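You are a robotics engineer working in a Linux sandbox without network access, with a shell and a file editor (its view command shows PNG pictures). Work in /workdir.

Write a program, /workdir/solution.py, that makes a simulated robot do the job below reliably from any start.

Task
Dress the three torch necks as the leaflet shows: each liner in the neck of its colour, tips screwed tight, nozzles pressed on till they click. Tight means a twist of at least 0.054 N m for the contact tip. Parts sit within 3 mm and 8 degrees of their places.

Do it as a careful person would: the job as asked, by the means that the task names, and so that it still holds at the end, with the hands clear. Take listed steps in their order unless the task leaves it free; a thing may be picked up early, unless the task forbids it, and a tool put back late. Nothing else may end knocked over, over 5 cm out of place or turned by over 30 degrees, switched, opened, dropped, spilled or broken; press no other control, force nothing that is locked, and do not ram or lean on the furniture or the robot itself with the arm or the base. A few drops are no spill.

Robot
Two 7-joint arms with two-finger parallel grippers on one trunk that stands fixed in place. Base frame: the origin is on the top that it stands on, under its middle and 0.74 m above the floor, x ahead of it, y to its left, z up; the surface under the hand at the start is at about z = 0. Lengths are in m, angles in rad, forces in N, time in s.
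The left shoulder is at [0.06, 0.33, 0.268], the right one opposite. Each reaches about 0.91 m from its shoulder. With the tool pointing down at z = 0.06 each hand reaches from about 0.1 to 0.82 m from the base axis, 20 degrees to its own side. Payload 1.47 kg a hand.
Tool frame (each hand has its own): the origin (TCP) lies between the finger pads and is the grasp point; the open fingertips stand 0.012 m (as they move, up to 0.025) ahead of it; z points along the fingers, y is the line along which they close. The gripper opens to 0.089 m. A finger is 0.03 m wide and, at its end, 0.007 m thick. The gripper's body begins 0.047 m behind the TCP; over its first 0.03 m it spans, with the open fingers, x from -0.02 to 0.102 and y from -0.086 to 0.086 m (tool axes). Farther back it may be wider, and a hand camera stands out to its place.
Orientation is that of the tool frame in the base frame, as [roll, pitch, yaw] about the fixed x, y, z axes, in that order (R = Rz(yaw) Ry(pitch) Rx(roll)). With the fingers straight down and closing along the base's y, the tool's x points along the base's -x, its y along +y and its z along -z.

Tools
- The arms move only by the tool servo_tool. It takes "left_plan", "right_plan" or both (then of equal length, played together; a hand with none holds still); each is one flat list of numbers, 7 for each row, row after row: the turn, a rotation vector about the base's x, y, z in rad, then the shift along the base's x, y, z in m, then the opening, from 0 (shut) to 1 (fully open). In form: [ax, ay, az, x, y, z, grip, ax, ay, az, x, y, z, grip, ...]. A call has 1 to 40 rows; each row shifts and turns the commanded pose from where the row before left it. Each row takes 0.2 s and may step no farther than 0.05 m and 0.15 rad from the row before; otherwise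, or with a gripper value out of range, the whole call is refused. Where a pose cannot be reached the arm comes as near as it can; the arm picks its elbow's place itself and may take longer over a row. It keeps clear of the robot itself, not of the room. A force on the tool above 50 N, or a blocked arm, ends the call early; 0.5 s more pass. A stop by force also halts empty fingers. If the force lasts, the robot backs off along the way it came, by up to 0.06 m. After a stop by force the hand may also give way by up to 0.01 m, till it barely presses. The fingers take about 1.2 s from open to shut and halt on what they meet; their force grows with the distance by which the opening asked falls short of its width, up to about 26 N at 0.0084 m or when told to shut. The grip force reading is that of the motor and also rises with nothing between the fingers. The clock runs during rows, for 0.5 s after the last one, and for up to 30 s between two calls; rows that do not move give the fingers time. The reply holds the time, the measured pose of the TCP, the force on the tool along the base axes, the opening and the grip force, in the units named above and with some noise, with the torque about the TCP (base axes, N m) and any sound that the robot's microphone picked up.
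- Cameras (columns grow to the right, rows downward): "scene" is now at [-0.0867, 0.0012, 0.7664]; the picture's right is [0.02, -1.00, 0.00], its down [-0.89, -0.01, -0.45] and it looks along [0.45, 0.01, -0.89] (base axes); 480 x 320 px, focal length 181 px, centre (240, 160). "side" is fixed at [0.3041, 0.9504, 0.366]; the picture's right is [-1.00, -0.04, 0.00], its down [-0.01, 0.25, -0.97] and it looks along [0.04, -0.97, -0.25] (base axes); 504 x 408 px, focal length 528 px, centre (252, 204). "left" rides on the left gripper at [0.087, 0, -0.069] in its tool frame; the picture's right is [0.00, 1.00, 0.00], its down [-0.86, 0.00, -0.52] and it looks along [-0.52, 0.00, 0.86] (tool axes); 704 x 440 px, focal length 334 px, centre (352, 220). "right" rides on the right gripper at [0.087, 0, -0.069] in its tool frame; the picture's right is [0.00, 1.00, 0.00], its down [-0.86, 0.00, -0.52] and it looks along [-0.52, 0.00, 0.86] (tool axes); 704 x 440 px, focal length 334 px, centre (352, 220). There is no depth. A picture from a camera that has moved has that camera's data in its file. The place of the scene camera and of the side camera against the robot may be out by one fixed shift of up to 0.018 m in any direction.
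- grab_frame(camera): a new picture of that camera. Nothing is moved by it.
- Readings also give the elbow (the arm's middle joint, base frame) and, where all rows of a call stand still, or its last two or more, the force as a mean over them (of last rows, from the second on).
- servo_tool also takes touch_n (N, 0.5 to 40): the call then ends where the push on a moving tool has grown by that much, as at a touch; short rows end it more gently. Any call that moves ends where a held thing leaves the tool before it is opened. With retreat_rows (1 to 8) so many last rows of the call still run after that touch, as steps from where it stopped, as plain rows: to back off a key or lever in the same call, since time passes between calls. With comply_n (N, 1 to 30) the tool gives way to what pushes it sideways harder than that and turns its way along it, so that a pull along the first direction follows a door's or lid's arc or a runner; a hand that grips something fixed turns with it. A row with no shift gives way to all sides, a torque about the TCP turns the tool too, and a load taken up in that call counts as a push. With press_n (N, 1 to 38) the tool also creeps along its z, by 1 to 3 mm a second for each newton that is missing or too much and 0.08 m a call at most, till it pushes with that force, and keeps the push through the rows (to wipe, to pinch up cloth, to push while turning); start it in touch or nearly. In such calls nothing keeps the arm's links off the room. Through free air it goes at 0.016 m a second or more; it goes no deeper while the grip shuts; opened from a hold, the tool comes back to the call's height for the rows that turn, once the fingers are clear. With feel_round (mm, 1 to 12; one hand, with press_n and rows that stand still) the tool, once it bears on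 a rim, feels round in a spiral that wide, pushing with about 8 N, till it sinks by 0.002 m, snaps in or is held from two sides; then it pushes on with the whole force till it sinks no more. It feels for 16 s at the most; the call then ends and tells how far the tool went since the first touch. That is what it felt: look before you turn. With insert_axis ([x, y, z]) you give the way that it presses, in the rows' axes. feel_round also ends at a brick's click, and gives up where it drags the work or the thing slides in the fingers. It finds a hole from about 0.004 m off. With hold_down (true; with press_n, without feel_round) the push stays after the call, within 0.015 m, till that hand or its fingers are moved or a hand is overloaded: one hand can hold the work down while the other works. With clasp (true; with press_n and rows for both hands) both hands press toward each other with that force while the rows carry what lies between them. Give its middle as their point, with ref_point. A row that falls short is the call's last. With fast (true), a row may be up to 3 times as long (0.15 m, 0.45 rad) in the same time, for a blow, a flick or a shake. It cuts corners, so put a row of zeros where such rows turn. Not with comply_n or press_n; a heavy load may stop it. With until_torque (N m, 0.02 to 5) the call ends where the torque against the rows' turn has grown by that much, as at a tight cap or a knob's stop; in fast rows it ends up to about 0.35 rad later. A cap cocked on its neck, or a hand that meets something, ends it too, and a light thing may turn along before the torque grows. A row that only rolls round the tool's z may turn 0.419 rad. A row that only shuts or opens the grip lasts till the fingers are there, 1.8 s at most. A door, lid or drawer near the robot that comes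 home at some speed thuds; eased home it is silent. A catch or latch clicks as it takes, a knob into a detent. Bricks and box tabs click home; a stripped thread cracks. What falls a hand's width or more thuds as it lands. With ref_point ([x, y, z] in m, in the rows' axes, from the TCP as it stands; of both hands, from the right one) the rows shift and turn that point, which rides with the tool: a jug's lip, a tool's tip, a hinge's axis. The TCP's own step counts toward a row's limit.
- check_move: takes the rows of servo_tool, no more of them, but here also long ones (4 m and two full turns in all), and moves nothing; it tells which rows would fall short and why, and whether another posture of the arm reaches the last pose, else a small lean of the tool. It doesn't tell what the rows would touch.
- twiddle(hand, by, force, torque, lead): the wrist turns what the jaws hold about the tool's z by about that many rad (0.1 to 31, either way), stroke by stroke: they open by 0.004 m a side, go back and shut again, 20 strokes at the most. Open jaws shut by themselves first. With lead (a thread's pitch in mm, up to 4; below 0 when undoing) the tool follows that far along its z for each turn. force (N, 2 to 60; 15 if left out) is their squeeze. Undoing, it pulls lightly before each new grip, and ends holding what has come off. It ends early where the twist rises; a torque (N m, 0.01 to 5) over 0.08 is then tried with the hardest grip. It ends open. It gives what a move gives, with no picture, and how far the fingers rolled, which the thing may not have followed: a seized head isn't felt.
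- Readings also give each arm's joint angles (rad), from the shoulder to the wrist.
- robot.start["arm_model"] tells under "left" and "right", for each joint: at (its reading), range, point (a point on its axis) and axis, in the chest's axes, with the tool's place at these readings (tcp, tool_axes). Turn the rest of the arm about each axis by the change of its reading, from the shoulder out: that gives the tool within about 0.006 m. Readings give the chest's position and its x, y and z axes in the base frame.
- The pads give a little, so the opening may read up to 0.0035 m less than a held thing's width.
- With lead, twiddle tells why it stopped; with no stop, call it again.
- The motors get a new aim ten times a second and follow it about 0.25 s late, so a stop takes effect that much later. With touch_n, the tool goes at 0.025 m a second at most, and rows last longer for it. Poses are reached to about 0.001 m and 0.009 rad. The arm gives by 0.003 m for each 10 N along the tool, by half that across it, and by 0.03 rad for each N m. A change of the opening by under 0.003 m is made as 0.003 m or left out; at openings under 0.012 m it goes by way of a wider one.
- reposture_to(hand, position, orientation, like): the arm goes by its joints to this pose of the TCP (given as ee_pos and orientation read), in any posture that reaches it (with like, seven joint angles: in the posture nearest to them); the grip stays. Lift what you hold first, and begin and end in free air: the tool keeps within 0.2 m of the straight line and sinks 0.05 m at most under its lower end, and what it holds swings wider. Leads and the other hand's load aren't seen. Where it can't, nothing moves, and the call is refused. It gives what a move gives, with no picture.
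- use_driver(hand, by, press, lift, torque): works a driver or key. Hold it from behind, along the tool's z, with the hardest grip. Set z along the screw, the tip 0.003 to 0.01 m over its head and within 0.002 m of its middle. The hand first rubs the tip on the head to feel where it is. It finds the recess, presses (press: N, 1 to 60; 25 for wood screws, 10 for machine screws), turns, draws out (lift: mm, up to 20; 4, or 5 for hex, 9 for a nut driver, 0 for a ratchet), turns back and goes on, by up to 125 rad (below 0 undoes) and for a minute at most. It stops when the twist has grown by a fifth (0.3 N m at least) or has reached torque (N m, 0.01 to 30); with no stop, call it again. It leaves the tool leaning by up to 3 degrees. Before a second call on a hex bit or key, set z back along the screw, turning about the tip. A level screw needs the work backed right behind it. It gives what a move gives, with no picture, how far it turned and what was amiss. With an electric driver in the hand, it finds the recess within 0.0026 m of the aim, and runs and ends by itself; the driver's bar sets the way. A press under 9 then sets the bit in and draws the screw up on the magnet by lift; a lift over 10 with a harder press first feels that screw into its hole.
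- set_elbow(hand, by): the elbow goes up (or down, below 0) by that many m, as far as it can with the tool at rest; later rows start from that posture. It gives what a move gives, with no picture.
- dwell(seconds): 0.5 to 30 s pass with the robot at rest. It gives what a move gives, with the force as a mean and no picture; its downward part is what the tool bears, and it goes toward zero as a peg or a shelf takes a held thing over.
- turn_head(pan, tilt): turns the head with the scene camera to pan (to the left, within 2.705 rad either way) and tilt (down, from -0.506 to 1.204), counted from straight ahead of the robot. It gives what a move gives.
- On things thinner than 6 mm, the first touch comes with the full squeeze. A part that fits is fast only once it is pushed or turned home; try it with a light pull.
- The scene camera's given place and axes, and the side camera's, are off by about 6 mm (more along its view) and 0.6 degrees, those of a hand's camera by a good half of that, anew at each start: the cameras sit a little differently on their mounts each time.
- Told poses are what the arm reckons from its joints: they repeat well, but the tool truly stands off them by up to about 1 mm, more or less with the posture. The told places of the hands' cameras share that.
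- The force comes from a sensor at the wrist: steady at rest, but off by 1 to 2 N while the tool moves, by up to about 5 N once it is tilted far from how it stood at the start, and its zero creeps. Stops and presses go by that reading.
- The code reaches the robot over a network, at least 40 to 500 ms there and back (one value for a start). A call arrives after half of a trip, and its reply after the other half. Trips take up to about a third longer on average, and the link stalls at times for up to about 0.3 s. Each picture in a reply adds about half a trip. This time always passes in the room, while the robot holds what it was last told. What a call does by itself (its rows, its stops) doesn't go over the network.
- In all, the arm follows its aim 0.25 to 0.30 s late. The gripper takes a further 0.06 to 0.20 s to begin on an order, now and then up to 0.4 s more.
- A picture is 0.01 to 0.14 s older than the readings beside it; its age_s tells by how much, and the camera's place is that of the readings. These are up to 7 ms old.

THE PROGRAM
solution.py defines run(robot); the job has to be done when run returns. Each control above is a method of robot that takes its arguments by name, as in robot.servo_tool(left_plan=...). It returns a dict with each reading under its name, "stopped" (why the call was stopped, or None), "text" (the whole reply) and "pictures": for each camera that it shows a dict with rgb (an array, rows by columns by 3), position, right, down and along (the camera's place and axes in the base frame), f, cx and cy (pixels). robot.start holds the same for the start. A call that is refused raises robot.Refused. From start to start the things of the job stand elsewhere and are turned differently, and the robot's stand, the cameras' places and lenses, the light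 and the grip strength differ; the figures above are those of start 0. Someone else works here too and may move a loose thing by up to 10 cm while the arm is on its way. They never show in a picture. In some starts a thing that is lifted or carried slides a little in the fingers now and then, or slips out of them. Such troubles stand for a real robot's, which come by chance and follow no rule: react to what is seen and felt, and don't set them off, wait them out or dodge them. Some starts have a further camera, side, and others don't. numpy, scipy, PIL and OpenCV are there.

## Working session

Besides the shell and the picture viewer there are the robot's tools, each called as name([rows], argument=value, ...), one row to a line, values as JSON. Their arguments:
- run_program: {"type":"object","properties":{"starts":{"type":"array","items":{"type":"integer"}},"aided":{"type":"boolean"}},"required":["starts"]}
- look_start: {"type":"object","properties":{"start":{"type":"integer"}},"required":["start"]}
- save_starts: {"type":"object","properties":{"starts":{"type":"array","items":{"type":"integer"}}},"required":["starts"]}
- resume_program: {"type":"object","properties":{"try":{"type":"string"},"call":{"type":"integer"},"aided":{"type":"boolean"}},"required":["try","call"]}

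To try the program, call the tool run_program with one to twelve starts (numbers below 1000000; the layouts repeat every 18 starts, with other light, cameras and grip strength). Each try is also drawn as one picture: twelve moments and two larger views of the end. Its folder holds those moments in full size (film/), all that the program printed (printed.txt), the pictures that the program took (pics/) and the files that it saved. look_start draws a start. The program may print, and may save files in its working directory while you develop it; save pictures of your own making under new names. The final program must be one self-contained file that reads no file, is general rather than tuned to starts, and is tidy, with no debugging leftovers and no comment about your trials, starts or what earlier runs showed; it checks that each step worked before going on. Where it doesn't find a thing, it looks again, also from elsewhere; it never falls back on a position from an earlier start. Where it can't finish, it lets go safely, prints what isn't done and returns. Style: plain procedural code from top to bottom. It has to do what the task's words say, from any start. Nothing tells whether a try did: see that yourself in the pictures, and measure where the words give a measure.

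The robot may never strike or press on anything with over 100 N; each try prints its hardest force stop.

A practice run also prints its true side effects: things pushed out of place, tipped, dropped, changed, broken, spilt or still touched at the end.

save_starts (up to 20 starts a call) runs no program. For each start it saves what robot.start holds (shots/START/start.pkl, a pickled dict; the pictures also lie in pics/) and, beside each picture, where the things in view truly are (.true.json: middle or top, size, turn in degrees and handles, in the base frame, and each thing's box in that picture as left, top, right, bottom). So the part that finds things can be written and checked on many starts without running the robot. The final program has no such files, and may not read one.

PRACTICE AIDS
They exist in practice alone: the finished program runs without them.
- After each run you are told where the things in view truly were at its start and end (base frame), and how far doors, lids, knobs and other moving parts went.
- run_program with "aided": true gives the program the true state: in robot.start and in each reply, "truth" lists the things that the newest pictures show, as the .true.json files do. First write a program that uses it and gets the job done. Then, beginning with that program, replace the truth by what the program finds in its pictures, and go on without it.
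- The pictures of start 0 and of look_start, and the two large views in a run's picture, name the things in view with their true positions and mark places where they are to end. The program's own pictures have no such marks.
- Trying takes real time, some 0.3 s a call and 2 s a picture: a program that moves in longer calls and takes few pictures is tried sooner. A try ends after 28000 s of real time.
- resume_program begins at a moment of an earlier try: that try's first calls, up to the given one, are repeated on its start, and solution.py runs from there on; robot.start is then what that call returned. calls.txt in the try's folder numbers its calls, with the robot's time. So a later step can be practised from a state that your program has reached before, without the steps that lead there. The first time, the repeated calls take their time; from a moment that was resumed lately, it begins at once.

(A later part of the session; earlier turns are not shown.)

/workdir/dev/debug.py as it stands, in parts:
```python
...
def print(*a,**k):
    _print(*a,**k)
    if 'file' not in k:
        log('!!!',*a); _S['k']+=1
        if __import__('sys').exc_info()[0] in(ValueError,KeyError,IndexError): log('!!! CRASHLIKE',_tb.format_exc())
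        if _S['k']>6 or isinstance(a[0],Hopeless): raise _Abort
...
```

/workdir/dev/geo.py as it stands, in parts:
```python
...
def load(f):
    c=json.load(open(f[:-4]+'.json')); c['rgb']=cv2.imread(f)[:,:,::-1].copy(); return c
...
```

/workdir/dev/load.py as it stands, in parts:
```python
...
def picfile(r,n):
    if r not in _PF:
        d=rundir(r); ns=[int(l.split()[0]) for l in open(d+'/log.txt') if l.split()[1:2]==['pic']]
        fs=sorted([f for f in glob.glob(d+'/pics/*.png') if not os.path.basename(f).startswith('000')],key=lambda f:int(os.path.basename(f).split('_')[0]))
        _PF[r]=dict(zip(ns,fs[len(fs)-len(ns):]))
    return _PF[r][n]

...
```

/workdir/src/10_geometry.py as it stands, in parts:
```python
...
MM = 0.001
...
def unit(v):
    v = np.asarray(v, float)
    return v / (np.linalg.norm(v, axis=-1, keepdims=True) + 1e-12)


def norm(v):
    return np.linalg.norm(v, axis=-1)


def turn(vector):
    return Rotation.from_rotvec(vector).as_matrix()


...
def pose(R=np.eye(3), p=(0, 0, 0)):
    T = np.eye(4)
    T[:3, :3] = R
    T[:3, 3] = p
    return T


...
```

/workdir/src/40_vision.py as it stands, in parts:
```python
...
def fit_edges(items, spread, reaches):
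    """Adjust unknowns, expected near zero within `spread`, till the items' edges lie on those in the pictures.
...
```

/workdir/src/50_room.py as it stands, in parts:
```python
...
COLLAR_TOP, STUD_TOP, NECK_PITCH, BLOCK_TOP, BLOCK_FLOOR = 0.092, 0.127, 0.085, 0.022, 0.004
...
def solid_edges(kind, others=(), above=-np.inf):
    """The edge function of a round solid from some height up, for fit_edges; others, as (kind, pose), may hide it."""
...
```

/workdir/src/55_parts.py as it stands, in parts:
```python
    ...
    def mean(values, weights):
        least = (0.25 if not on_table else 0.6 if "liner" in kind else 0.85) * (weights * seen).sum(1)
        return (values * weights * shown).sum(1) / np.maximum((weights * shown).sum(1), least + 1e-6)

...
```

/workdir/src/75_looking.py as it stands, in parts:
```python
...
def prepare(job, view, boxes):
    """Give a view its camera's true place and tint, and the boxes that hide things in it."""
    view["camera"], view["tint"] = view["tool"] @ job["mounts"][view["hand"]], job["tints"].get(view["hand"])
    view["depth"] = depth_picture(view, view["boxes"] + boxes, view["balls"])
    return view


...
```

```bash
cd /workdir; cat src/85_necks.py src/90_job.py; cat dev/debug.py; cat dev/ed.py dev/lg.sh dev/load.py
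```

```text
# ---------------------------------------------------------------- work at a neck

# For each kind: how low its foot is taken while held, and how low it must have got to be let go.
DEPTHS = {"liner": (0.099, 0.114), "ring": (0.104, 0.123), "diffuser": (0.106, 0.123),
          "tip": (0.118, 0.1245), "nozzle": (0.108, 0.116)}
# For each kind: the opening at which the fingertips bear on its top, and the push that takes it home.
PUSHES = {"liner": (0.0, 4), "ring": (0.017, 5), "diffuser": (0.0165, 5), "nozzle": (0.005, 17)}
TIP_TORQUE, TIP_LEAD = 0.09, 1.0
# How far arm and fingers give along the tool for each newton.
GIVE = 0.6 * MM


def family(kind):
    return kind.split()[-1]


def neck_solids(job, colour):
    """A neck and what it wears, as (kind, pose)."""
    T = pose(p=job["necks"][colour])
    return [("collar", T), ("stem", T)] + [(kind, shifted(T, SEATS[kind] * Z)) for kind in job["dressed"][colour]]


def neck_top(job, colour):
    return max(T[2, 3] + length(kind) for kind, T in neck_solids(job, colour))


def foot_of(job, hand):
    return apply(tool_pose(job, hand), job["held"][hand]["pose"][:3, 3]) + job["bias"][hand]


def register(job, view, colour, screens, anew=True):
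    """Shift the view's camera across its line of sight till the neck lies where the picture shows it.

    That gives the hand's bias: how far it truly stands from where it reads. Unless `anew`, a known one is only refined.
    """
    hand, solids = view["hand"], neck_solids(job, colour)
    spread, reaches = 2 * MM, (5, 3, 2, 1.5)
    if hand in job["bias"] and not anew:
        view["camera"], spread, reaches = shifted(view["camera"], job["bias"][hand]), 0.4 * MM, (2, 1.5)
    across = frame(job["necks"][colour] + 0.11 * Z - eye(view))[:, :2]
    items = [(view, solid_edges(kind, [solid for solid in solids if solid[0] != kind] + screens),
              lambda x, T=T: shifted(T, across @ x)) for kind, T in solids]
    view["camera"] = shifted(view["camera"], -across @ fit_edges(items, [spread, spread], reaches)[0])
    job["bias"][hand] = (view["camera"] @ inverse(job["mounts"][hand]) - tool_pose(job, hand))[:3, 3]
    return view


def bring_to_neck(job, hand, kind, colour):
    """Set the hand over the neck, with the part or to work on it, and the other hand's camera where it sees both."""
    spotter, neck, width = other(hand), job["necks"][colour], 2 * radius(kind)
    U = job["held"][hand]["pose"] if job["held"][hand] else inverse(tool_at(DOWN, BARE[kind] * Z, 0, 0, width))
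    low, high = DEPTHS[family(kind)][0], neck_top(job, colour) + 0.02 + length(kind) * (not job["held"][hand])
    targets = np.array([pose(turn(yaw * Z), neck + low * Z) @ inverse(U) for yaw in np.arange(0, 6.2, np.pi / 12)])
    job["bias"] = {}
    park(job, spotter)
    postures, costs = rate_poses(job, hand, targets, 0.5 + 0.5 * targets[:, 0, 0], (high - low) * Z,
                                 gripper_boxes(width + 0.012), room_boxes(job, neck=colour), arm_body(job, spotter))
    go_to_best(job, hand, np.array([shifted(T, (high - low) * Z) for T in targets]), postures, costs)
    tool = tool_pose(job, hand)
    bare = apply(tool @ U, np.linspace(0.05, 0.6, 8)[:, None] * length(kind) * Z)[:8 * bool(job["held"][hand])]
    boxes, centres, radii = arm_body(job, hand)
    sweep = placed(shifted(tool, (low - high) * Z), gripper_boxes(width + 0.012))[6:]
    if kind == "tip":
        sweep += disc_boxes(neck + 0.21 * Z, 0.11, 0.1)
    sight = unit(apply(tool, CAMERA[:3, 3]) - bare.mean(0)) if len(bare) else Z

    def liking(sights):
        return 5 * ramp(sights @ sight, 0.2, 0.9) + 5 * ("liner" in kind) * ramp(np.abs(sights @ tool[:3, 1]), 0.7, 0.2)

    probes = np.vstack([bare, neck + np.outer([0.09, 0.1, 0.11, 0.12], Z)])
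    go_to_best(job, spotter, *rate_looks(job, spotter, probes, (0.3, 0.15, 0.5), (0.23, 0.27, 0.31), liking,
                                         (boxes[:12], centres, radii), colour, sweep))
    set_grip(job, spotter, OPEN)


def line_up(job, hand, colour):
    """Stand the held part on the neck's axis, a little above it."""
    held = job["held"][hand]
    kind = held["kind"]
    for _ in range(3):
        screens = [(kind, tool_pose(job, hand) @ held["pose"])]
        gauge(job, hand, [register(job, look(job, name, colour), colour, screens) for name in HANDS])
        goal = job["necks"][colour] + (neck_top(job, colour) + 5 * MM) * Z - job["bias"][hand]
        T = job["aim"][hand] @ held["pose"]
        target = pose(swing(T[:3, 2], Z) @ T[:3, :3], goal) @ inverse(held["pose"])
        boxes = room_boxes(job, neck=colour) + arm_body(job, other(hand))[0]
        if box_gaps(target[None], hand_boxes(job, hand), boxes)[0] < 2 * MM or not can_move(job, hand, target):
            raise Trouble(f"the {kind} has turned in the fingers")
        move(job, hand, target, 0.005, touch_n=5)
        if norm((T[:3, 3] - goal) * [1, 1, 0.3]) < 1.5 * MM and T[2, 2] > np.cos(0.05):
            break
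    settle(job, hand, held["pose"][:3, 3], goal)


def press(job, hand, force, **options):
    """Push straight down with this force."""
    call(job, "servo_tool", **{hand + "_plan": [0, 0, 0, 0, 0, 0, job["grip"][hand]] * 5}, press_n=force, **options)
    job["aim"][hand] = tool_pose(job, hand)


def push(job, hand, way, force):
    """Go down slowly by about this far, till the hand bears with this force."""
    move_by(job, hand, -(max(way, 0) + 4 * MM + force * GIVE) * Z, 0.0006, touch_n=force)


def lower(job, hand, depth, enough):
    """Lower the held part toward the depth, feeling for the way where it bears on a rim; whether it got far enough."""
    for _ in range(2):
        if foot_of(job, hand)[2] > enough:
            move_by(job, hand, (depth - foot_of(job, hand)[2]) * Z, 0.0015, touch_n=3)
        if foot_of(job, hand)[2] > enough:
            press(job, hand, 8, feel_round=3)
    return foot_of(job, hand)[2] < enough


def set_on(job, hand, colour):
    """Put the held part onto the neck and let go of it."""
    kind = job["held"][hand]["kind"]
    for _ in range(3):
        line_up(job, hand, colour)
        if lower(job, hand, *DEPTHS[family(kind)]):
            if kind == "tip":
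                press(job, hand, 6)
            if kind == "nozzle" and not job["clicked"]:
                push(job, hand, foot_of(job, hand)[2] - SEATS[kind], PUSHES[kind][1])
            let_go(job, hand)
            return
        move_by(job, hand, (neck_top(job, colour) + 5 * MM - foot_of(job, hand)[2]) * Z, 0.005)
    raise Trouble(f"the {kind} doesn't go onto the {colour} neck")


def upright_lift(job, kind, colour, views):
    """How far above its seat the views show the part upright on this neck, and the fit."""
    covers, seat = neck_solids(job, colour), pose(p=job["necks"][colour] + SEATS[kind] * Z)
    shifts = grid([0, -0.7, 0.7], [0, -0.7, 0.7], np.arange(-1, 30, 0.5)).reshape(-1, 3) * MM
    rows = as_row(kind, seat) + np.pad(shifts, ((0, 0), (0, 3)))
    fits = np.mean([outline_fit(view, kind, rows, False, covers) for view in views], axis=0)
    first = shifts[fits.argmax()]
    # The brass stem under a tip would pass for its foot, so only its upper edges count.
    above, reaches = (BARE[kind], (5, 3.5, 2.5, 1.5)) if kind == "tip" else (-np.inf, (2.5, 2, 1.5))
    items = [(view, solid_edges(kind, covers, above), lambda x: shifted(seat, first + x)) for view in views]
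    return first[2] + fit_edges(items, [0.5 * MM, 0.5 * MM, 0.6 * reaches[0] * MM], reaches)[0][2], fits.max()


def leaning_lift(job, kind, colour, views):
    """How far above its seat the views show the part on this neck, leaning a little any way, and the fit."""
    covers, seat = neck_solids(job, colour), job["necks"][colour] + SEATS[kind] * Z

    def score(xs):
        axes = unit(np.pad(xs[:, 3:], ((0, 0), (0, 1)), constant_values=1))
        rows = np.hstack([seat + xs[:, :3] + axes * length(kind) / 2, axes])
        astray = ramp(norm(xs[:, :2]), 2 * MM, 6 * MM) + ramp(xs[:, 2], 0, -4 * MM) + ramp(norm(xs[:, 3:]), 0.25, 0.5)
        return np.mean([outline_fit(view, kind, rows, False, covers) for view in views], axis=0) - astray

    leans = np.linspace(-0.2, 0.2, 9)
    starts = grid([0], [0], np.arange(0, 0.02, 0.002), leans, leans).reshape(-1, 5)
    x, fit = climb(score, starts, np.array([1 * MM, 1 * MM, 1 * MM, 0.03, 0.03]), 5, 120)
    return x[2], fit


def height_on_neck(job, kind, colour, views):
    """How far the part stands above its seat on this neck, or None where the views don't show it there."""
    if kind != "nozzle":
        lift, fit = upright_lift(job, kind, colour, views)
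        if fit > 0.37:
            return lift
    lift, fit = leaning_lift(job, kind, colour, views)
    return lift if fit > (0.38 if kind == "nozzle" else 0.45) else None


def inspect(job, hand, kind, colour):
    """Draw the hand up from the neck and see how far the part stands above its seat; None if it isn't there."""
    T = tool_pose(job, hand)
    move_by(job, hand, max(0.0, SEATS[kind] + length(kind) + 0.06 - T[2, 3]) * Z, 0.012)
    screens = [(kind, pose(p=job["necks"][colour] + (SEATS[kind] + k) * Z))
               for k in (0, 0.01, 0.02) if "liner" not in kind]
    # A nozzle hides most of its neck, which leaves too little to place the cameras by anew.
    views = [register(job, look(job, name, colour), colour, screens, kind != "nozzle") for name in HANDS]
    return height_on_neck(job, kind, colour, views)


def stand_over(job, hand, colour, height, width):
    """Set the empty hand upright on the neck's axis, its fingertips at this height."""
    R = job["aim"][hand][:3, :3]
    goal = job["necks"][colour] + (height + finger_end(width)) * Z - job["bias"][hand]
    move(job, hand, pose(swing(R[:, 2], -Z) @ R, goal), 0.005, touch_n=6)
    settle(job, hand, finger_end(width) * Z, goal - finger_end(width) * Z)


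def push_home(job, hand, kind, colour, lift, attempt):
    """Push a part slowly down to its seat with the fingertips, harder with each attempt."""
    width, force = PUSHES[family(kind)]
    stand_over(job, hand, colour, SEATS[kind] + length(kind) + lift + 0.012, width)
    set_grip(job, hand, width)
    move_by(job, hand, -(lift + 0.014) * Z, 0.002, touch_n=3)
    push(job, hand, lift, force * min(1 + 0.5 * attempt, 2))
    move_by(job, hand, 0.03 * Z, 0.008)
    set_grip(job, hand, 0.04)


def screw_tight(job, hand, colour, lift):
    """Turn the tip down its thread till the wrist feels the twist; whether it did."""
    set_grip(job, hand, 0.024)
    stand_over(job, hand, colour, SEATS["tip"] + length("tip") + lift + 5 * MM, 0.012)
    stand_over(job, hand, colour, SEATS["tip"] + BARE["tip"] + lift, 0.012)
    for _ in range(3):
        text = call(job, "twiddle", hand=hand, by=28, lead=TIP_LEAD, torque=TIP_TORQUE)["text"]
        job["aim"][hand] = tool_pose(job, hand)
        if "stopped" in text:
            break
    set_grip(job, hand, 0.03)
    return "rose to the torque" in text


def finish(job, hand, kind, colour):
    """Bring a part that was let go on a neck to its seat and see that it is there; False if it isn't on the neck."""
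    fast = {"tip": False, "nozzle": job["clicked"]}.get(kind, True)
    for attempt, play in enumerate(np.array([2, 2, 2.5, 3, 3]) * MM):
        lift = inspect(job, hand, kind, colour)
        if lift is None or (lift < play and fast):
            return lift is not None
        if kind == "tip":
            fast = screw_tight(job, hand, colour, lift)
        else:
            push_home(job, hand, kind, colour, lift, attempt)
            fast = fast or job["clicked"] or attempt > 1
    raise Hopeless(f"the {kind} doesn't go home on the {colour} neck")


# ---------------------------------------------------------------- the job

def holder(job):
    return next((hand for hand in HANDS if job["held"][hand]), None)


def fetch(job, kind):
    """Get a part of this kind into a hand that holds it by its top; that hand."""
    for _ in range(5):
        if not holder(job):
            pick(job, kind)
        hand = holder(job)
        held = job["held"][hand]
        if held["use"] == "shift" or held["troubles"] > 2:
            put_down(job, hand)
        elif held["use"] == "pass":
            pass_over(job, hand)
        else:
            return hand
    raise Trouble(f"the {kind} still lies awkwardly")


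def take_note(job, trouble):
    """Shun the postures in which a trouble came up, and count it against the hold on the part."""
    print(f"{trouble}; trying again")
    if not isinstance(trouble, Slip):
        for hand, goal in job["goal"].items():
            job["failed"][hand].append(goal)
    if holder(job):
        job["held"][holder(job)]["troubles"] += 1


def untangle(job):
    """Take the empty hands away, first the one that is the farthest over on the other's side."""
    for hand in sorted(HANDS, key=lambda hand: tool_pose(job, hand)[1, 3] * job["arms"][hand]["foot"][1]):
        with suppress(Trouble):
            if not job["held"][hand]:
                park(job, hand)


def dress(job, kind, colour):
    """Put one part onto one neck, beginning anew from wherever a trouble leaves things.

    Where a part may be on the neck already, the neck is checked as often as `doubts` says before another is fetched.
    """
    job["failed"], job["clicked"], doubts, hand = {hand: [] for hand in HANDS}, False, 0, None
    for _ in range(20):
        try:
            if doubts and not holder(job):
                hand = other(hand)
                bring_to_neck(job, hand, kind, colour)
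            else:
                hand, doubts = fetch(job, kind), 1
                bring_to_neck(job, hand, kind, colour)
                doubts = 2
                set_on(job, hand, colour)
            if finish(job, hand, kind, colour):
                job["dressed"][colour].append(kind)
                return
            print(f"the {kind} isn't to be seen on the {colour} neck")
            doubts -= 1
            if doubts:
                note_loss(job, kind, job["necks"][colour])
        except SETBACKS as trouble:
            take_note(job, trouble)
            make_safe(job)
            if len(job["failed"]["left"]) > 1 and not isinstance(trouble, Slip):
                untangle(job)
    raise Hopeless(f"the {kind} for the {colour} neck gave too much trouble")


def let_go_safely(job):
    """Put down whatever is held, and take both hands away."""
    for hand in HANDS * 2:
        try:
            make_safe(job)
            if job["held"][hand]:
                put_down(job, hand)
            park(job, hand)
        except SETBACKS as trouble:
            print(trouble)


def new_job(robot):
    """All that is known at the start; till the table is seen, the room above it counts as taken."""
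    arms = {hand: arm_model(robot.start, hand) for hand in HANDS}
    job = {"robot": robot, "reading": robot.start, "arms": arms, "stand": stand_boxes(arms),
           "park": {hand: park_posture(arms[hand]) for hand in HANDS},
           "furniture": [box(np.eye(4), [x, -1, 0], [1, 1, z]) for x, z in ((0.2, 0.18), (0.48, 0.28), (0.62, 1.5))],
           "block": None, "plate": None, "ledges": [], "necks": {},
           "dressed": {colour: [] for colour in NECK_COLOURS}, "clicked": False,
           "parts": [], "lost": [], "tours": {}, "scans": 0,
           "held": dict.fromkeys(HANDS), "grip": dict.fromkeys(HANDS, 1.0),
           "goal": {}, "failed": {hand: [] for hand in HANDS},
           "mounts": {}, "tints": {}, "bias": {}, "random": np.random.default_rng(0)}
    job["aim"] = {hand: tool_pose(job, hand) for hand in HANDS}
    return job


def run(robot):
    job = new_job(robot)
    steps = {colour: [colour + " liner", "ring", "diffuser", "tip", "nozzle"] for colour in NECK_COLOURS}
    for _ in range(2):
        try:
            survey(job)
            break
        except SETBACKS as trouble:
            print(trouble)
            make_safe(job)
    for step, colour in product(range(5), job["necks"]):
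        if len(job["dressed"][colour]) == step:
            try:
                dress(job, steps[colour][step], colour)
            except Hopeless as reason:
                print(reason)
                let_go_safely(job)
    let_go_safely(job)
    missing = [f"{kind} on the {colour} neck"
               for colour in steps for kind in steps[colour] if kind not in job["dressed"][colour]]
    print("Not done: " + ", ".join(missing) if missing else "All three necks are dressed.")


# ================================================================ dev only
import pickle as _pk, time as _tm, traceback as _tb
np.set_printoptions(suppress=True,linewidth=220)
_LOG=open('log.txt','w'); _S={'n':0,'truth':[],'k':0}
_T0=_tm.time()
def log(*a): print(*a,file=_LOG,flush=True)
def _mm(v,d=1): return (np.asarray(v)*1000).round(d)
def _kind(n): return n.replace(' wire','') if 'liner' in n else n.split()[-1]
def _near(kind,p):
    T=[t for t in _S['truth'] if _kind(t['name'])==kind]
    if not T: return ''
    t=min(T,key=lambda t:norm(np.array(t['centre'])-p)); return f"| truth d={_mm(np.array(t['centre'])-p)} tilt {t['tilt']} yaw {t['yaw']} z {t['foot_top_z']}"
def _state(job): return {k:v for k,v in job.items() if k!='robot' and k!='reading'}|{'reading':{k:v for k,v in job['reading'].items() if k!='pictures'}}
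def _err(h,r):
    if 'job' not in _S: return ''
    T=tool_pose({'reading':r},h); A=_S['job']['aim'][h]
    return 'e %s %s'%(_mm(T[:3,3]-A[:3,3]),_mm(rotvec(T[:3,:3]@A[:3,:3].T),0))
class _Robot:
    def __init__(s,r): s._r=r; s.start=r.start; s.Refused=r.Refused
    def __getattr__(s,name):
        def f(**kw):
            _S['n']+=1
            try: r=getattr(s._r,name)(**kw)
            except s._r.Refused as e: log(' ',_S['n'],name,'REFUSED',e,*([joints_of(_S['job'],kw['hand']).round(2),np.round(kw['like'],2)] if 'like' in kw else [])); raise
            if 'truth' in r: _S['truth']=r['truth']
            if name=='grab_frame': _S['pic']=r['pictures'][kw['camera']]; log(' ',_S['n'],'pic',kw['camera']); return r
            if name=='check_move':
                if 'fall short' in r['text']: log('  check',r['text'][:300])
                return r
            h=kw.get('hand') or ('left' if 'left_plan' in kw else 'right' if 'right_plan' in kw else _S.get('h','left')); _S['h']=h
            extra=[l[:110].replace(': the force on the tool changed by as much as was asked; the commanded pose is now the measured one',' touch').replace(': the force on the tool changed by as much as was asked; the commanded pose is now',' touch') for l in r['text'].split('\n') if l and not l.startswith(('left_','right_','clock','chest','head','left joints','right joints','hardest press','stops so far'))]
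            opt={k:v for k,v in kw.items() if k in('touch_n','press_n','feel_round','torque','until_torque')}
            log(' ',_S['n'],name[:5],h[0],r['clock'],_mm(r[h+'_ee_pos']),'F',r[h+'_ft_force'],'Tz',r[h+'_ft_torque'][2],'w',r[h+'_grip_width'],opt or '',_err(h,r),
                (np.round(r[h+'_joint angles'],2),np.round(kw.get('like',0),2)) if any('reach' in e or 'block' in e for e in extra) or (name=='reposture_to' and np.abs(np.array(kw['like'])-r[h+'_joint angles']).max()>.15) else '',extra or '')
            return r
        return f
def _wrap(name,after=None,before=None):
    f=globals()[name]
    def g(*a,**k):
        t=_tm.process_time()
        if before: before(*a,**k)
        else: log(name,*[x for x in a if isinstance(x,(str,float))])
        r=f(*a,**k)
        if after: after(r,*a,**k)
        return r
    globals()[name]=g
def _dump(tag,*things):
    def slim(x):
        if isinstance(x,dict) and 'rgb' in x: return {k:v for k,v in x.items() if k in('tool','camera','width','f','centre','hand','boxes','balls','tint','n')}
        if isinstance(x,dict) and 'robot' in x: return _state(x)
        if isinstance(x,list): return [slim(y) for y in x]
        return x
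    with open('dump.pkl','ab') as f: _pk.dump((tag,_S['n'],[slim(x) for x in things],_S['truth']),f)
_nop=lambda *a,**k:None
_wrap('snap',lambda r,*a:r.update(n=_S['n']),_nop)
_wrap('sift',lambda r,views,kind,L:log('   sift %.2f'%r[0],_mm(middle(kind,r[1])),r[1][:3,2].round(2),_near(kind,middle(kind,r[1]))),lambda views,kind,L:_dump('sift',views,kind,L,_S['job']))
_wrap('scan',None,lambda job,kind,spot,count,L:log('scan',_mm(spot,0),count,len(L)))
for _n in('pick','pass_over','put_down','bring_to_neck','set_on','finish','push_home','screw_tight','make_safe','examine'): _wrap(_n)
def _b(job,kind,colour): log('=====',kind,colour,'after call',_S['n'],'cpu',round(_tm.process_time()),'wall',round(_tm.time()-_T0)); _S['k']=0; _dump('dress',job,kind,colour)
_wrap('dress',None,_b); _wrap('new_job',lambda r,*a:_S.update(job=r),_nop)
def _a(r,job):
    log('necks',{c:_mm(p[:2]) for c,p in job['necks'].items()})
    for p in sorted(job['parts'],key=lambda p:p['kind']): log('   part',p['kind'],_mm(middle(p['kind'],p['pose']),0),p['pose'][:3,2].round(2),round(p['fit'],2))
_wrap('survey',_a)
def _a(r,job,view):
    if view['n']>40:
        for p in job['parts']:
            c=middle(p['kind'],p['pose'])
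            if p['seen'] and (norm(c-eye(view))<.19 or p['fit']<SURE): log('   part',p['kind'],_mm(c),'yaw %.0f rise %.2f'%(np.degrees(np.arctan2(p['pose'][1,2],p['pose'][0,2])),p['pose'][2,2]),'seen %.2f fit %.2f'%(p['seen'],p['fit']),_near(p['kind'],c))
_wrap('update_parts',_a,lambda job,view:_dump('update',job,view))
_wrap('plan_grasp',lambda g,job,part,**k:log('   plan',part['kind'],_mm(middle(part['kind'],part['pose'])[:2],0),g and (g['use'],g['hand'],round(float(g['cost']),1),'tilt %.0f'%np.degrees(np.arccos(-g['tool'][2,2])))),_nop)
def _a(r,job,hand,views):
    H=job['held'][hand]; T=shifted(tool_pose(job,hand),job['bias'].get(hand,0))@H['pose']; c=middle(H['kind'],T)
    log('   gauge fit %.2f'%r,'in tool',_mm(H['pose'][:3,3]),H['pose'][:3,2].round(3),'moved',_mm(H['pose'][:3,3]-_S['was'][:3,3]),'foot',_mm(T[:3,3]),T[:3,2].round(3),'bias',{h[0]:_mm(b) for h,b in job['bias'].items()},_near(H['kind'],c))
def _b(job,hand,views): _S['was']=job['held'][hand]['pose']; _dump('gauge',job,hand,views)
_wrap('gauge',_a,_b)
_wrap('lower',lambda r,job,hand,*d:log('   lowered to',_mm(foot_of(job,hand)),_near(job['held'][hand]['kind'],foot_of(job,hand))),_nop)
_wrap('height_on_neck',lambda r,job,kind,colour,views:log('   lift',r and _mm(r),_near(kind,job['necks'][colour]+(SEATS[kind]+length(kind)/2)*Z)),lambda job,kind,colour,views:_dump('height',job,kind,colour,views))
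_wrap('free_fit',lambda r,views,kind,T:log('   free fit %.2f'%r[1],_mm(middle(kind,r[0])),r[0][:3,2].round(2),_near(kind,middle(kind,r[0]))),lambda views,kind,T:_dump('free',views,kind,T))
_print=print
def print(*a,**k):
    _print(*a,**k)
    if 'file' not in k:
        log('!!!',*a); _S['k']+=1
        if __import__('sys').exc_info()[0] in(ValueError,KeyError,IndexError): log('!!! CRASHLIKE',_tb.format_exc())
        if _S['k']>6 or isinstance(a[0],Hopeless): raise _Abort
class _Abort(BaseException): pass
_run=run
def run(robot):
    try: _run(_Robot(robot))
    except _Abort: pass
    except Exception: log("!!! CRASH",_tb.format_exc())
    finally: log('cpu',round(_tm.process_time()),'wall',round(_tm.time()-_T0))
import glob,sys
def rep(old,new,count=1):
    hits=[f for f in sorted(glob.glob('/workdir/src/*.py'))+['/workdir/dev/debug.py'] if old in open(f).read()]
    if len(hits)!=1 or (count==1 and open(hits[0]).read().count(old)!=1): print('!! FAILED',len(hits),repr(old[:70])); return
    s=open(hits[0]).read(); open(hits[0],'w').write(s.replace(old,new))
def fn(name,new):
    """replace a whole top-level function"""
    for f in sorted(glob.glob('/workdir/src/*.py')):
        s=open(f).read(); k=s.find('\ndef '+name+'(')
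        if k>=0:
            e=s.find('\n\n\n',k+1); e=len(s)-1 if e<0 else e
            open(f,'w').write(s[:k+1]+new.strip('\n')+s[e:] if new.strip() else s[:k-2]+s[e:]); return
    print('!! NO FUNCTION',name)
#!/bin/bash
# lg.sh run [from-pattern] : condensed log
f=$(ls -d /workdir/runs/$1* | head -1)/log.txt
sed 's/  */ /g; s/array//g; s/ Tz [-0-9.]*//' $f | awk -v p="${2:-.}" '$0~p{f=1} f' | grep -vE ' pic |^(left|right)_|^chest|^head' | cut -c1-${3:-220}
import pickle,glob,time,json,sys,os
for f in sorted(glob.glob('/workdir/src/*.py')): exec(compile(open(f).read(),f,'exec'))
np.set_printoptions(suppress=True,linewidth=200)
def mvec(M):
    D=inverse(CAMERA)@M; return (np.r_[D[:3,3],rotvec(D[:3,:3])]*1000).round(2)
def mount_of(m):
    m=np.array(m)*1e-3
    return CAMERA@pose(turn(m[3:]),m[:3])
def truths(layout):
    T={}
    for f in glob.glob(f'/workdir/shots/{layout%18}/pics/*.true.json'):
        for t in json.load(open(f))['things']: T[(t['name'],tuple(t['centre']))]=t
    out=[]
    for t in T.values():
        n=t['name']; k=n.replace(' wire','') if 'liner' in n else n.split()[-1]
        if k=='leaflet': out.append((k,t)); continue
        a=heading(np.radians(t['yaw'])) if t['tilt']>45 else Z
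        out.append((k,pose(frame(a,X if a[2] else Z),np.array(t['centre'])-a*length(k)/2)))
    return out
def bgr(view,sc=1): return cv2.resize((np.clip(view['rgb'][...,::-1],0,1)*255).astype(np.uint8),None,fx=sc,fy=sc,interpolation=cv2.INTER_CUBIC)
def dots(im,uv,sc=1,col=(0,0,255),r=0):
    for u in (np.reshape(uv,(-1,2))+.5)*sc-.5:
        if abs(u).max()<1e4: cv2.circle(im,(int(round(u[0])),int(round(u[1]))),r,col,-1)
def drawbox(im,view,b,sc=1,col=(0,255,0)):
    T,h=b; C=np.array([[i,j,k] for i in(-1,1) for j in(-1,1) for k in(-1,1)])
    P=apply(T,C*h)
    if apply(inverse(view['camera']),P)[:,2].min()<.01: return
    uv=project(view,P)
    for i in range(8):
        for j in range(i):
            if abs(C[i]-C[j]).sum()==2: cv2.line(im,tuple(((uv[i]*sc+.5)).astype(int)),tuple((uv[j]*sc+.5).astype(int)),col,1,cv2.LINE_AA)
def tile(ims,cols):
    h=max(i.shape[0] for i in ims); w=max(i.shape[1] for i in ims); M=np.zeros((-(-len(ims)//cols)*h,cols*w,3),np.uint8)
    for k,i in enumerate(ims): M[k//cols*h:k//cols*h+i.shape[0],k%cols*w:k%cols*w+i.shape[1]]=i
    return M
def fake_job(layout,dressed=()):
    st=pickle.load(open(f'/workdir/shots/{layout}/start.pkl','rb')); arms={k:arm_model(st,k) for k in HANDS}
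    tr=truths(layout); nb=[T for k,T in tr if k=='blue liner'][0][:3,3]*[1,1,0]; N=nb+[-.065,-.25,0]; lf=[T for k,T in tr if k=='leaflet'][0]
    necks={'blue':N+.085*Y,'red':N,'yellow':N-.085*Y}; T=pose(p=N)
    F=[box(T,[-0.025,-0.137,0],[0.061,0.137,0.006]),box(T,[-0.007,-0.12,0],[0.046,0.12,0.032])]+[box(T @ pose(p=[x, y, 0]), [-0.007, -0.007, 0], [0.007, 0.007, 0.011]) for x, y in product((-0.014, 0.05), (-0.126, 0.126))]+[box(pose(p=f),[-0.009,-0.013,0],[0.038,0.013,0.07]) for f in necks.values()]
    a=np.radians(lf['yaw']+90); TL=pose(turn(a*Z),np.array(lf['centre'])*[1,1,0]-.0965*heading(a))@pose(turn((LEAFLET_LEAN-np.pi/2)*Y))
    F+=bound_boxes(N)+[box(pose(p=nb),[-.017,-.076,0],[.017,.076,.022]),box(TL,[-.004,-.216,-.17],[LEAFLET_SLANT+.008,.216,.004])]
    job={'reading':dict(st),'arms':arms,'held':{h:None for h in HANDS},'necks':necks,'dressed':{c:list(dressed) for c in necks},'stand':stand_boxes(arms),'furniture':F,
      'parts':[{'kind':k,'pose':T,'fit':1} for k,T in tr if k!='leaflet'],'goal':{},'failed':{h:[] for h in HANDS},'random':np.random.default_rng(0),'bias':{h:np.zeros(3) for h in HANDS},'park':{h:park_posture(arms[h]) for h in HANDS}}
    for h in HANDS: put(job,h,job['park'][h])
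    return job
def put(job,h,q):
    T=tool_poses(job['arms'][h],q)[0]; job['reading'].update({h+'_joint angles':q,h+'_ee_pos':T[:3,3],h+'_orientation':Rotation.from_matrix(T[:3,:3]).as_euler('xyz')})
def rundir(r): return glob.glob(f'/workdir/runs/{r}*')[0]
def dumps(r,tags=None):
    d=rundir(r); out=[]
    with open(d+'/dump.pkl','rb') as f:
        while True:
            try: e=pickle.load(f)
            except EOFError: break
            if tags is None or e[0] in tags: out.append(e)
    return out
def revive(r,job,v,neck=None,keep=True):
    f=picfile(r,v['n'])
    v=dict(v); v['rgb']=cv2.GaussianBlur(cv2.imread(f)[...,::-1].astype(np.float32)/255,(0,0),0.6); C=v['camera']
    v['depth']=depth_picture(v,v['boxes']+room_boxes(job,neck=neck,loose=False),v['balls']) if not keep else None
    if keep:
        prepare(job,v,room_boxes(job,neck=neck,loose=False)); v['camera']=C
    return v
def crop(v,pt,half=45,sc=3,marks=()):
    im=bgr(v,sc)
    for P,col in marks: dots(im,project(v,P),sc,col)
    u=((project(v,pt)+.5)*sc).astype(int); H=half*sc
    im=cv2.copyMakeBorder(im,H,H,H,H,0); u=np.clip(u,0,[im.shape[1]-2*H,im.shape[0]-2*H])
    return im[u[1]:u[1]+2*H,u[0]:u[0]+2*H][::-1,::-1].copy()
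def label(im,t): cv2.putText(im,str(t),(2,12),0,.42,(0,255,255),1); return im
def truth_of(tr,kind,p):
    T=[t for t in tr if (t['name'].replace(' wire','') if 'liner' in t['name'] else t['name'].split()[-1])==kind]
    return min(T,key=lambda t:norm(np.array(t['centre'])-p)) if T else None

_PF={}
def picfile(r,n):
    if r not in _PF:
        d=rundir(r); ns=[int(l.split()[0]) for l in open(d+'/log.txt') if l.split()[1:2]==['pic']]
        fs=sorted([f for f in glob.glob(d+'/pics/*.png') if not os.path.basename(f).startswith('000')],key=lambda f:int(os.path.basename(f).split('_')[0]))
        _PF[r]=dict(zip(ns,fs[len(fs)-len(ns):]))
    return _PF[r][n]

def renew(job,r):
    """give a dumped job the present arm model"""
    lay=int(rundir(r).split('start')[-1])%18; old=job['arms']
    for h in HANDS:
        a=old[h]; st={'arm_model':{h:{'point':a['points'],'axis':a['axes'],'tool_axes':a['tool'][:3,:3].T,'tcp':a['tool'][:3,3],'at':a['at'],'range':a['range']}},'chest axes':np.eye(3),'chest position':np.zeros(3)}
        old[h]=arm_model(st,h)
    job['stand']=stand_boxes(old); return job
```

```bash
cd /workdir; for s in 72 77; do echo "--- $s"; grep -nE "part blue|^necks|!!!|plan blue" runs/026_start$s/log.txt | cut -c1-200 | head -30; done; grep -h "^necks" runs/026*/log.txt
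```

```text
--- 72
34:necks {'blue': array([339.5, 135.2]), 'red': array([339.3,  50.5]), 'yellow': array([343.2, -35.9])}
35:   part blue liner [401. 158.   3.] [0.02 1.   0.  ] 0.41
36:   part blue liner [402. 178.  29.] [0. 0. 1.] 0.42
37:   part blue liner [323.   4.  29.] [0. 0. 1.] 0.15
38:   part blue liner [406. 299.  29.] [0. 0. 1.] 0.35
39:   part blue liner [316. -59.   3.] [-0.03 -1.    0.  ] 0.55
60:   plan blue liner [316. -59.] None
61:   plan blue liner [316. -59.] None
62:!!! the blue liner can't be got at; trying again
79:   part blue liner [327.2 -14.4  29. ] yaw 0 rise 1.00 seen 0.45 fit 0.23 
84:   plan blue liner [316. -59.] None
85:   plan blue liner [316. -59.] None
86:!!! the blue liner can't be got at; trying again
103:   plan blue liner [404. 302.] ('fit', 'left', 0.2, 'tilt 0')
104:   plan blue liner [402. 181.] ('fit', 'left', 0.8, 'tilt 9')
110:!!! the blue liner isn't as it was seen before; trying again
117:   plan blue liner [405. 302.] ('fit', 'left', 0.3, 'tilt 0')
122:   part blue liner [405.8 300.9  29. ] yaw 0 rise 1.00 seen 0.73 fit 0.92 | truth d=[-0.8 -0.9 -0. ] tilt 0 yaw -90.0 z [0.004, 0.054]
123:   plan blue liner [406. 301.] ('fit', 'left', 0.1, 'tilt 0')
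666:!!! the right arm didn't keep to its way; trying again
850:!!! the right arm didn't keep to its way; trying again
861:!!! the right arm didn't keep to its way; trying again
933:   part blue liner [ 367.5 -300.5    2.5] yaw -86 rise 0.00 seen 0.26 fit 0.06 
937:!!! the nozzle can't be got at; trying again
1028:!!! All three necks are dressed.
--- 77
33:necks {'blue': array([341.5,  34.7]), 'red': array([341.9, -50.6]), 'yellow': array([ 342.1, -134.9])}
34:   part blue liner [405. 201.  29.] [0. 0. 1.] 0.26
35:   part blue liner [320.  84.  29.] [0. 0. 1.] 0.52
52:   plan blue liner [320.  84.] ('fit', 'left', 1.2, 'tilt 0')
60:!!! the blue liner isn't as it was seen before; trying again
72:   plan blue liner [405. 200.] ('fit', 'left', 0.2, 'tilt 0')
77:   part blue liner [404.9 200.1  29. ] yaw 0 rise 1.00 seen 0.81 fit 0.96 | truth d=[ 0.1 -0.1 -0. ] tilt 0 yaw -90.0 z [0.004, 0.054]
78:   plan blue liner [405. 200.] ('fit', 'left', 0.2, 'tilt 0')
772:   part blue liner [ 316.4 -177.9   29. ] yaw 0 rise 1.00 seen 0.59 fit 0.36 | truth d=[ 23.6 212.9  88. ] tilt 0 yaw 98.0 z [0.092, 0.142]
935:!!! All three necks are dressed.
necks {'blue': array([340.2, 135.2]), 'red': array([339.8,  50.4]), 'yellow': array([339.7, -34.7])}
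necks {'blue': array([340.8, -63.8]), 'red': array([ 340.2, -148.4]), 'yellow': array([ 339.7, -233.6])}
necks {'blue': array([339.5, 135.2]), 'red': array([339.3,  50.5]), 'yellow': array([343.2, -35.9])}
necks {'blue': array([239.9, -15.6]), 'red': array([241.1, -99.3]), 'yellow': array([ 240.5, -182.7])}
necks {'blue': array([240.5,  84.8]), 'red': array([240.5,   0. ]), 'yellow': array([240.7, -84.7])}
necks {'blue': array([342.7,  35.2]), 'red': array([342.3, -49.3]), 'yellow': array([ 342.3, -134.8])}
necks {'blue': array([240.1,  84.8]), 'red': array([240.2,   0.3]), 'yellow': array([240.6, -84.5])}
necks {'blue': array([341.5,  34.7]), 'red': array([341.9, -50.6]), 'yellow': array([ 342.1, -134.9])}
necks {'blue': array([289.4, -13.7]), 'red': array([289.2, -99.4]), 'yellow': array([ 288.9, -184.3])}
necks {'blue': array([290.5,  85.4]), 'red': array([290.2,   1. ]), 'yellow': array([289.7, -84.4])}
necks {'blue': array([339.4,  35.5]), 'red': array([340. , -49.5]), 'yellow': array([ 339.4, -134.2])}
necks {'blue': array([339.7,  35.8]), 'red': array([339.6, -49.2]), 'yellow': array([ 339.6, -134.6])}
```

```bash
cd /workdir; cat > dev/t.py <<'E'
exec(open('dev/load.py').read())
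def joint(views,feet):
    feet=np.array(feet); centre=feet.mean(0); row=unit(feet[0]-feet[2]); offs=np.round((feet-centre)@row/NECK_PITCH)*NECK_PITCH
    def foot(x,k): return centre+x[:3]+turn(x[3]*Z)@row*offs[k]
    items=[(view,solid_edges(kind),lambda x,k=k:pose(p=foot(x,k))) for view in views for kind in('collar','stem') for k in range(3)]
    x=fit_edges(items,[4*MM,4*MM,1*MM,.03],(4,3,2,1.5))[0]
    return np.array([foot(x,k)*[1,1,0] for k in range(3)])
def avg(feet):
    feet=np.array(feet); centre=feet.mean(0); row=unit(feet[0]-feet[2]); offs=np.round((feet-centre)@row/NECK_PITCH)*NECK_PITCH
    return centre+np.outer(offs,row)
E=[]
for d in sorted(glob.glob('runs/02[46]_*'))[int(sys.argv[1])::2]:
    r=os.path.basename(d)
    D=[]
    with open(d+'/dump.pkl','rb') as f:
        while True:
            e=pickle.load(f)
            if e[0]!='update': break
            D.append(e)
    job=D[0][2][0]
    views=[]
    for e in D:
        v=dict(e[2][1]); v['rgb']=cv2.GaussianBlur(cv2.imread(picfile(r,v['n']))[...,::-1].astype(np.float32)/255,(0,0),0.6); views.append(prepare(job,v,job['stand']))
    feet=np.array(list(job['necks'].values())); N=np.array([round((feet[1,0]-.24)/.05)*.05+.24,round(feet[1,1]/.05)*.05,0]); tr=N+np.outer([1,0,-1],.085*Y)
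    a=avg(feet); j=joint(views,feet)
    print(r,len(views),*[str(((f-tr)[:,:2]*1000).round(1).ravel()) for f in (feet,a,j)],flush=True)
    E.append([norm(f-tr)*1000 for f in(feet,a,j)])
E=np.array(E); print(np.sqrt((E**2).mean((0,2))),E.max((0,2)))
E
export OMP_NUM_THREADS=1; (python3 dev/t.py 0 > /tmp/a0 2>&1 &) ; python3 dev/t.py 1 > /tmp/a1 2>&1; sleep 5; cat /tmp/a0 /tmp/a1
```

```text
024_start19 8 [-1.3  0.3 -1.5  0.1 -1.3 -0.1] [-1.3  0.1 -1.4  0.1 -1.4  0.1] [-1.4  0.1 -1.3  0.1 -1.3  0.1]
024_start47 8 [0.8 0.9 1.1 1.5 1.1 0.5] [0.8 1.  1.  1.  1.2 1. ] [0.8 0.8 0.9 0.8 1.  0.8]
024_start57 8 [0.8 0.6 0.9 0.7 0.7 0.6] [0.9 0.6 0.8 0.6 0.7 0.6] [0.9 0.6 0.8 0.6 0.7 0.6]
024_start59 8 [ 0.4  0.5  0.3  1.  -0.1  2. ] [ 0.4  1.2  0.2  1.2 -0.   1.2] [0.3 1.  0.2 1.  0.1 1. ]
024_start66 8 [-0.   0.3  0.2  0.6 -0.   1.3] [0.1 0.7 0.1 0.7 0.  0.7] [-0.   0.7  0.1  0.7  0.3  0.7]
024_start68 8 [ 0.3 -0.1  0.   0.2 -0.8  1.1] [ 0.4  0.4 -0.2  0.4 -0.7  0.4] [ 0.1  0.4 -0.   0.4 -0.2  0.4]
026_start70 8 [ 0.2  0.2 -0.2  0.4 -0.3  0.3] [ 0.1  0.3 -0.1  0.3 -0.3  0.3] [ 0.   0.3 -0.1  0.3 -0.3  0.3]
026_start72 8 [-0.5  0.2 -0.7  0.5  3.2 -0.9] [-1.1 -0.1  0.7 -0.1  2.5 -0.1] [-0.5 -0.2  1.3 -0.2  3.2 -0.2]
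026_start74 8 [ 0.5 -0.2  0.5  0.   0.7  0.3] [0.5 0.  0.6 0.  0.6 0. ] [0.8 0.2 0.7 0.2 0.6 0.2]
026_start76 8 [ 0.1 -0.2  0.2  0.3  0.6  0.5] [0.1 0.2 0.3 0.2 0.6 0.2] [0.2 0.2 0.3 0.2 0.5 0.2]
026_start78 8 [-0.6  1.3 -0.8  0.6 -1.1  0.7] [-0.5  0.8 -0.8  0.8 -1.1  0.8] [-0.4  0.7 -0.8  0.7 -1.2  0.7]
026_start80 8 [-0.6  0.5 -0.   0.5 -0.6  0.8] [-0.4  0.6 -0.4  0.6 -0.4  0.6] [-0.5  0.5 -0.4  0.5 -0.3  0.5]
[1.12372016 1.02173564 1.0240718 ] [3.32768774 2.50661873 3.20527554]
024_start27 8 [ 0.5  0.4  1.2 -0.2 -0.7  0.4] [ 1.   0.2  0.3  0.2 -0.3  0.2] [ 0.8  0.4  0.   0.4 -0.7  0.4]
024_start54 8 [-0.4  0.3 -0.6  0.6 -0.4  0.1] [-0.5  0.3 -0.5  0.3 -0.5  0.3] [-0.4  0.4 -0.4  0.4 -0.4  0.4]
024_start58 8 [ 1.2  0.6  0.5  1.7 -0.2  1.2] [ 1.2  1.2  0.5  1.2 -0.2  1.2] [ 0.9  1.3  0.4  1.3 -0.2  1.3]
024_start60 8 [ 1.9  0.   2.3 -0.1  2.1  0.3] [2.  0.1 2.1 0.1 2.2 0.1] [ 1.6 -0.4  2.1 -0.4  2.6 -0.4]
024_start67 8 [1.8 0.5 1.2 0.5 0.8 1. ] [1.7 0.6 1.3 0.6 0.8 0.6] [1.8 0.6 1.3 0.6 0.8 0.6]
024_start69 8 [ 0.4  0.2 -0.6  0.6 -0.7  0.6] [ 0.3  0.5 -0.3  0.5 -0.8  0.5] [ 0.3  0.5 -0.2  0.5 -0.7  0.5]
026_start71 8 [ 0.8  1.2  0.2  1.6 -0.3  1.4] [ 0.7  1.4  0.2  1.4 -0.3  1.4] [ 0.7  1.3  0.2  1.3 -0.2  1.3]
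026_start73 8 [-0.1 -0.6  1.1  0.7  0.5  2.3] [0.2 0.8 0.5 0.8 0.8 0.8] [0.4 0.  0.6 0.  0.9 0.1]
026_start75 8 [2.7 0.2 2.3 0.7 2.3 0.2] [2.6 0.4 2.4 0.4 2.2 0.4] [2.6 0.3 2.4 0.3 2.2 0.3]
026_start77 8 [ 1.5 -0.3  1.9 -0.6  2.1  0.1] [ 1.6 -0.3  1.8 -0.3  2.1 -0.3] [ 1.7 -0.3  1.8 -0.3  1.9 -0.3]
026_start79 8 [ 0.5  0.4  0.2  1.  -0.3  0.6] [ 0.6  0.6  0.2  0.7 -0.2  0.7] [ 0.5  0.8  0.1  0.8 -0.2  0.8]
026_start81 8 [-0.3  0.8 -0.4  0.8 -0.4  0.4] [-0.3  0.7 -0.4  0.7 -0.4  0.7] [-0.3  0.8 -0.4  0.8 -0.4  0.8]
[1.47658679 1.39680426 1.39720275] [2.73175231 2.67320483 2.66856623]
```

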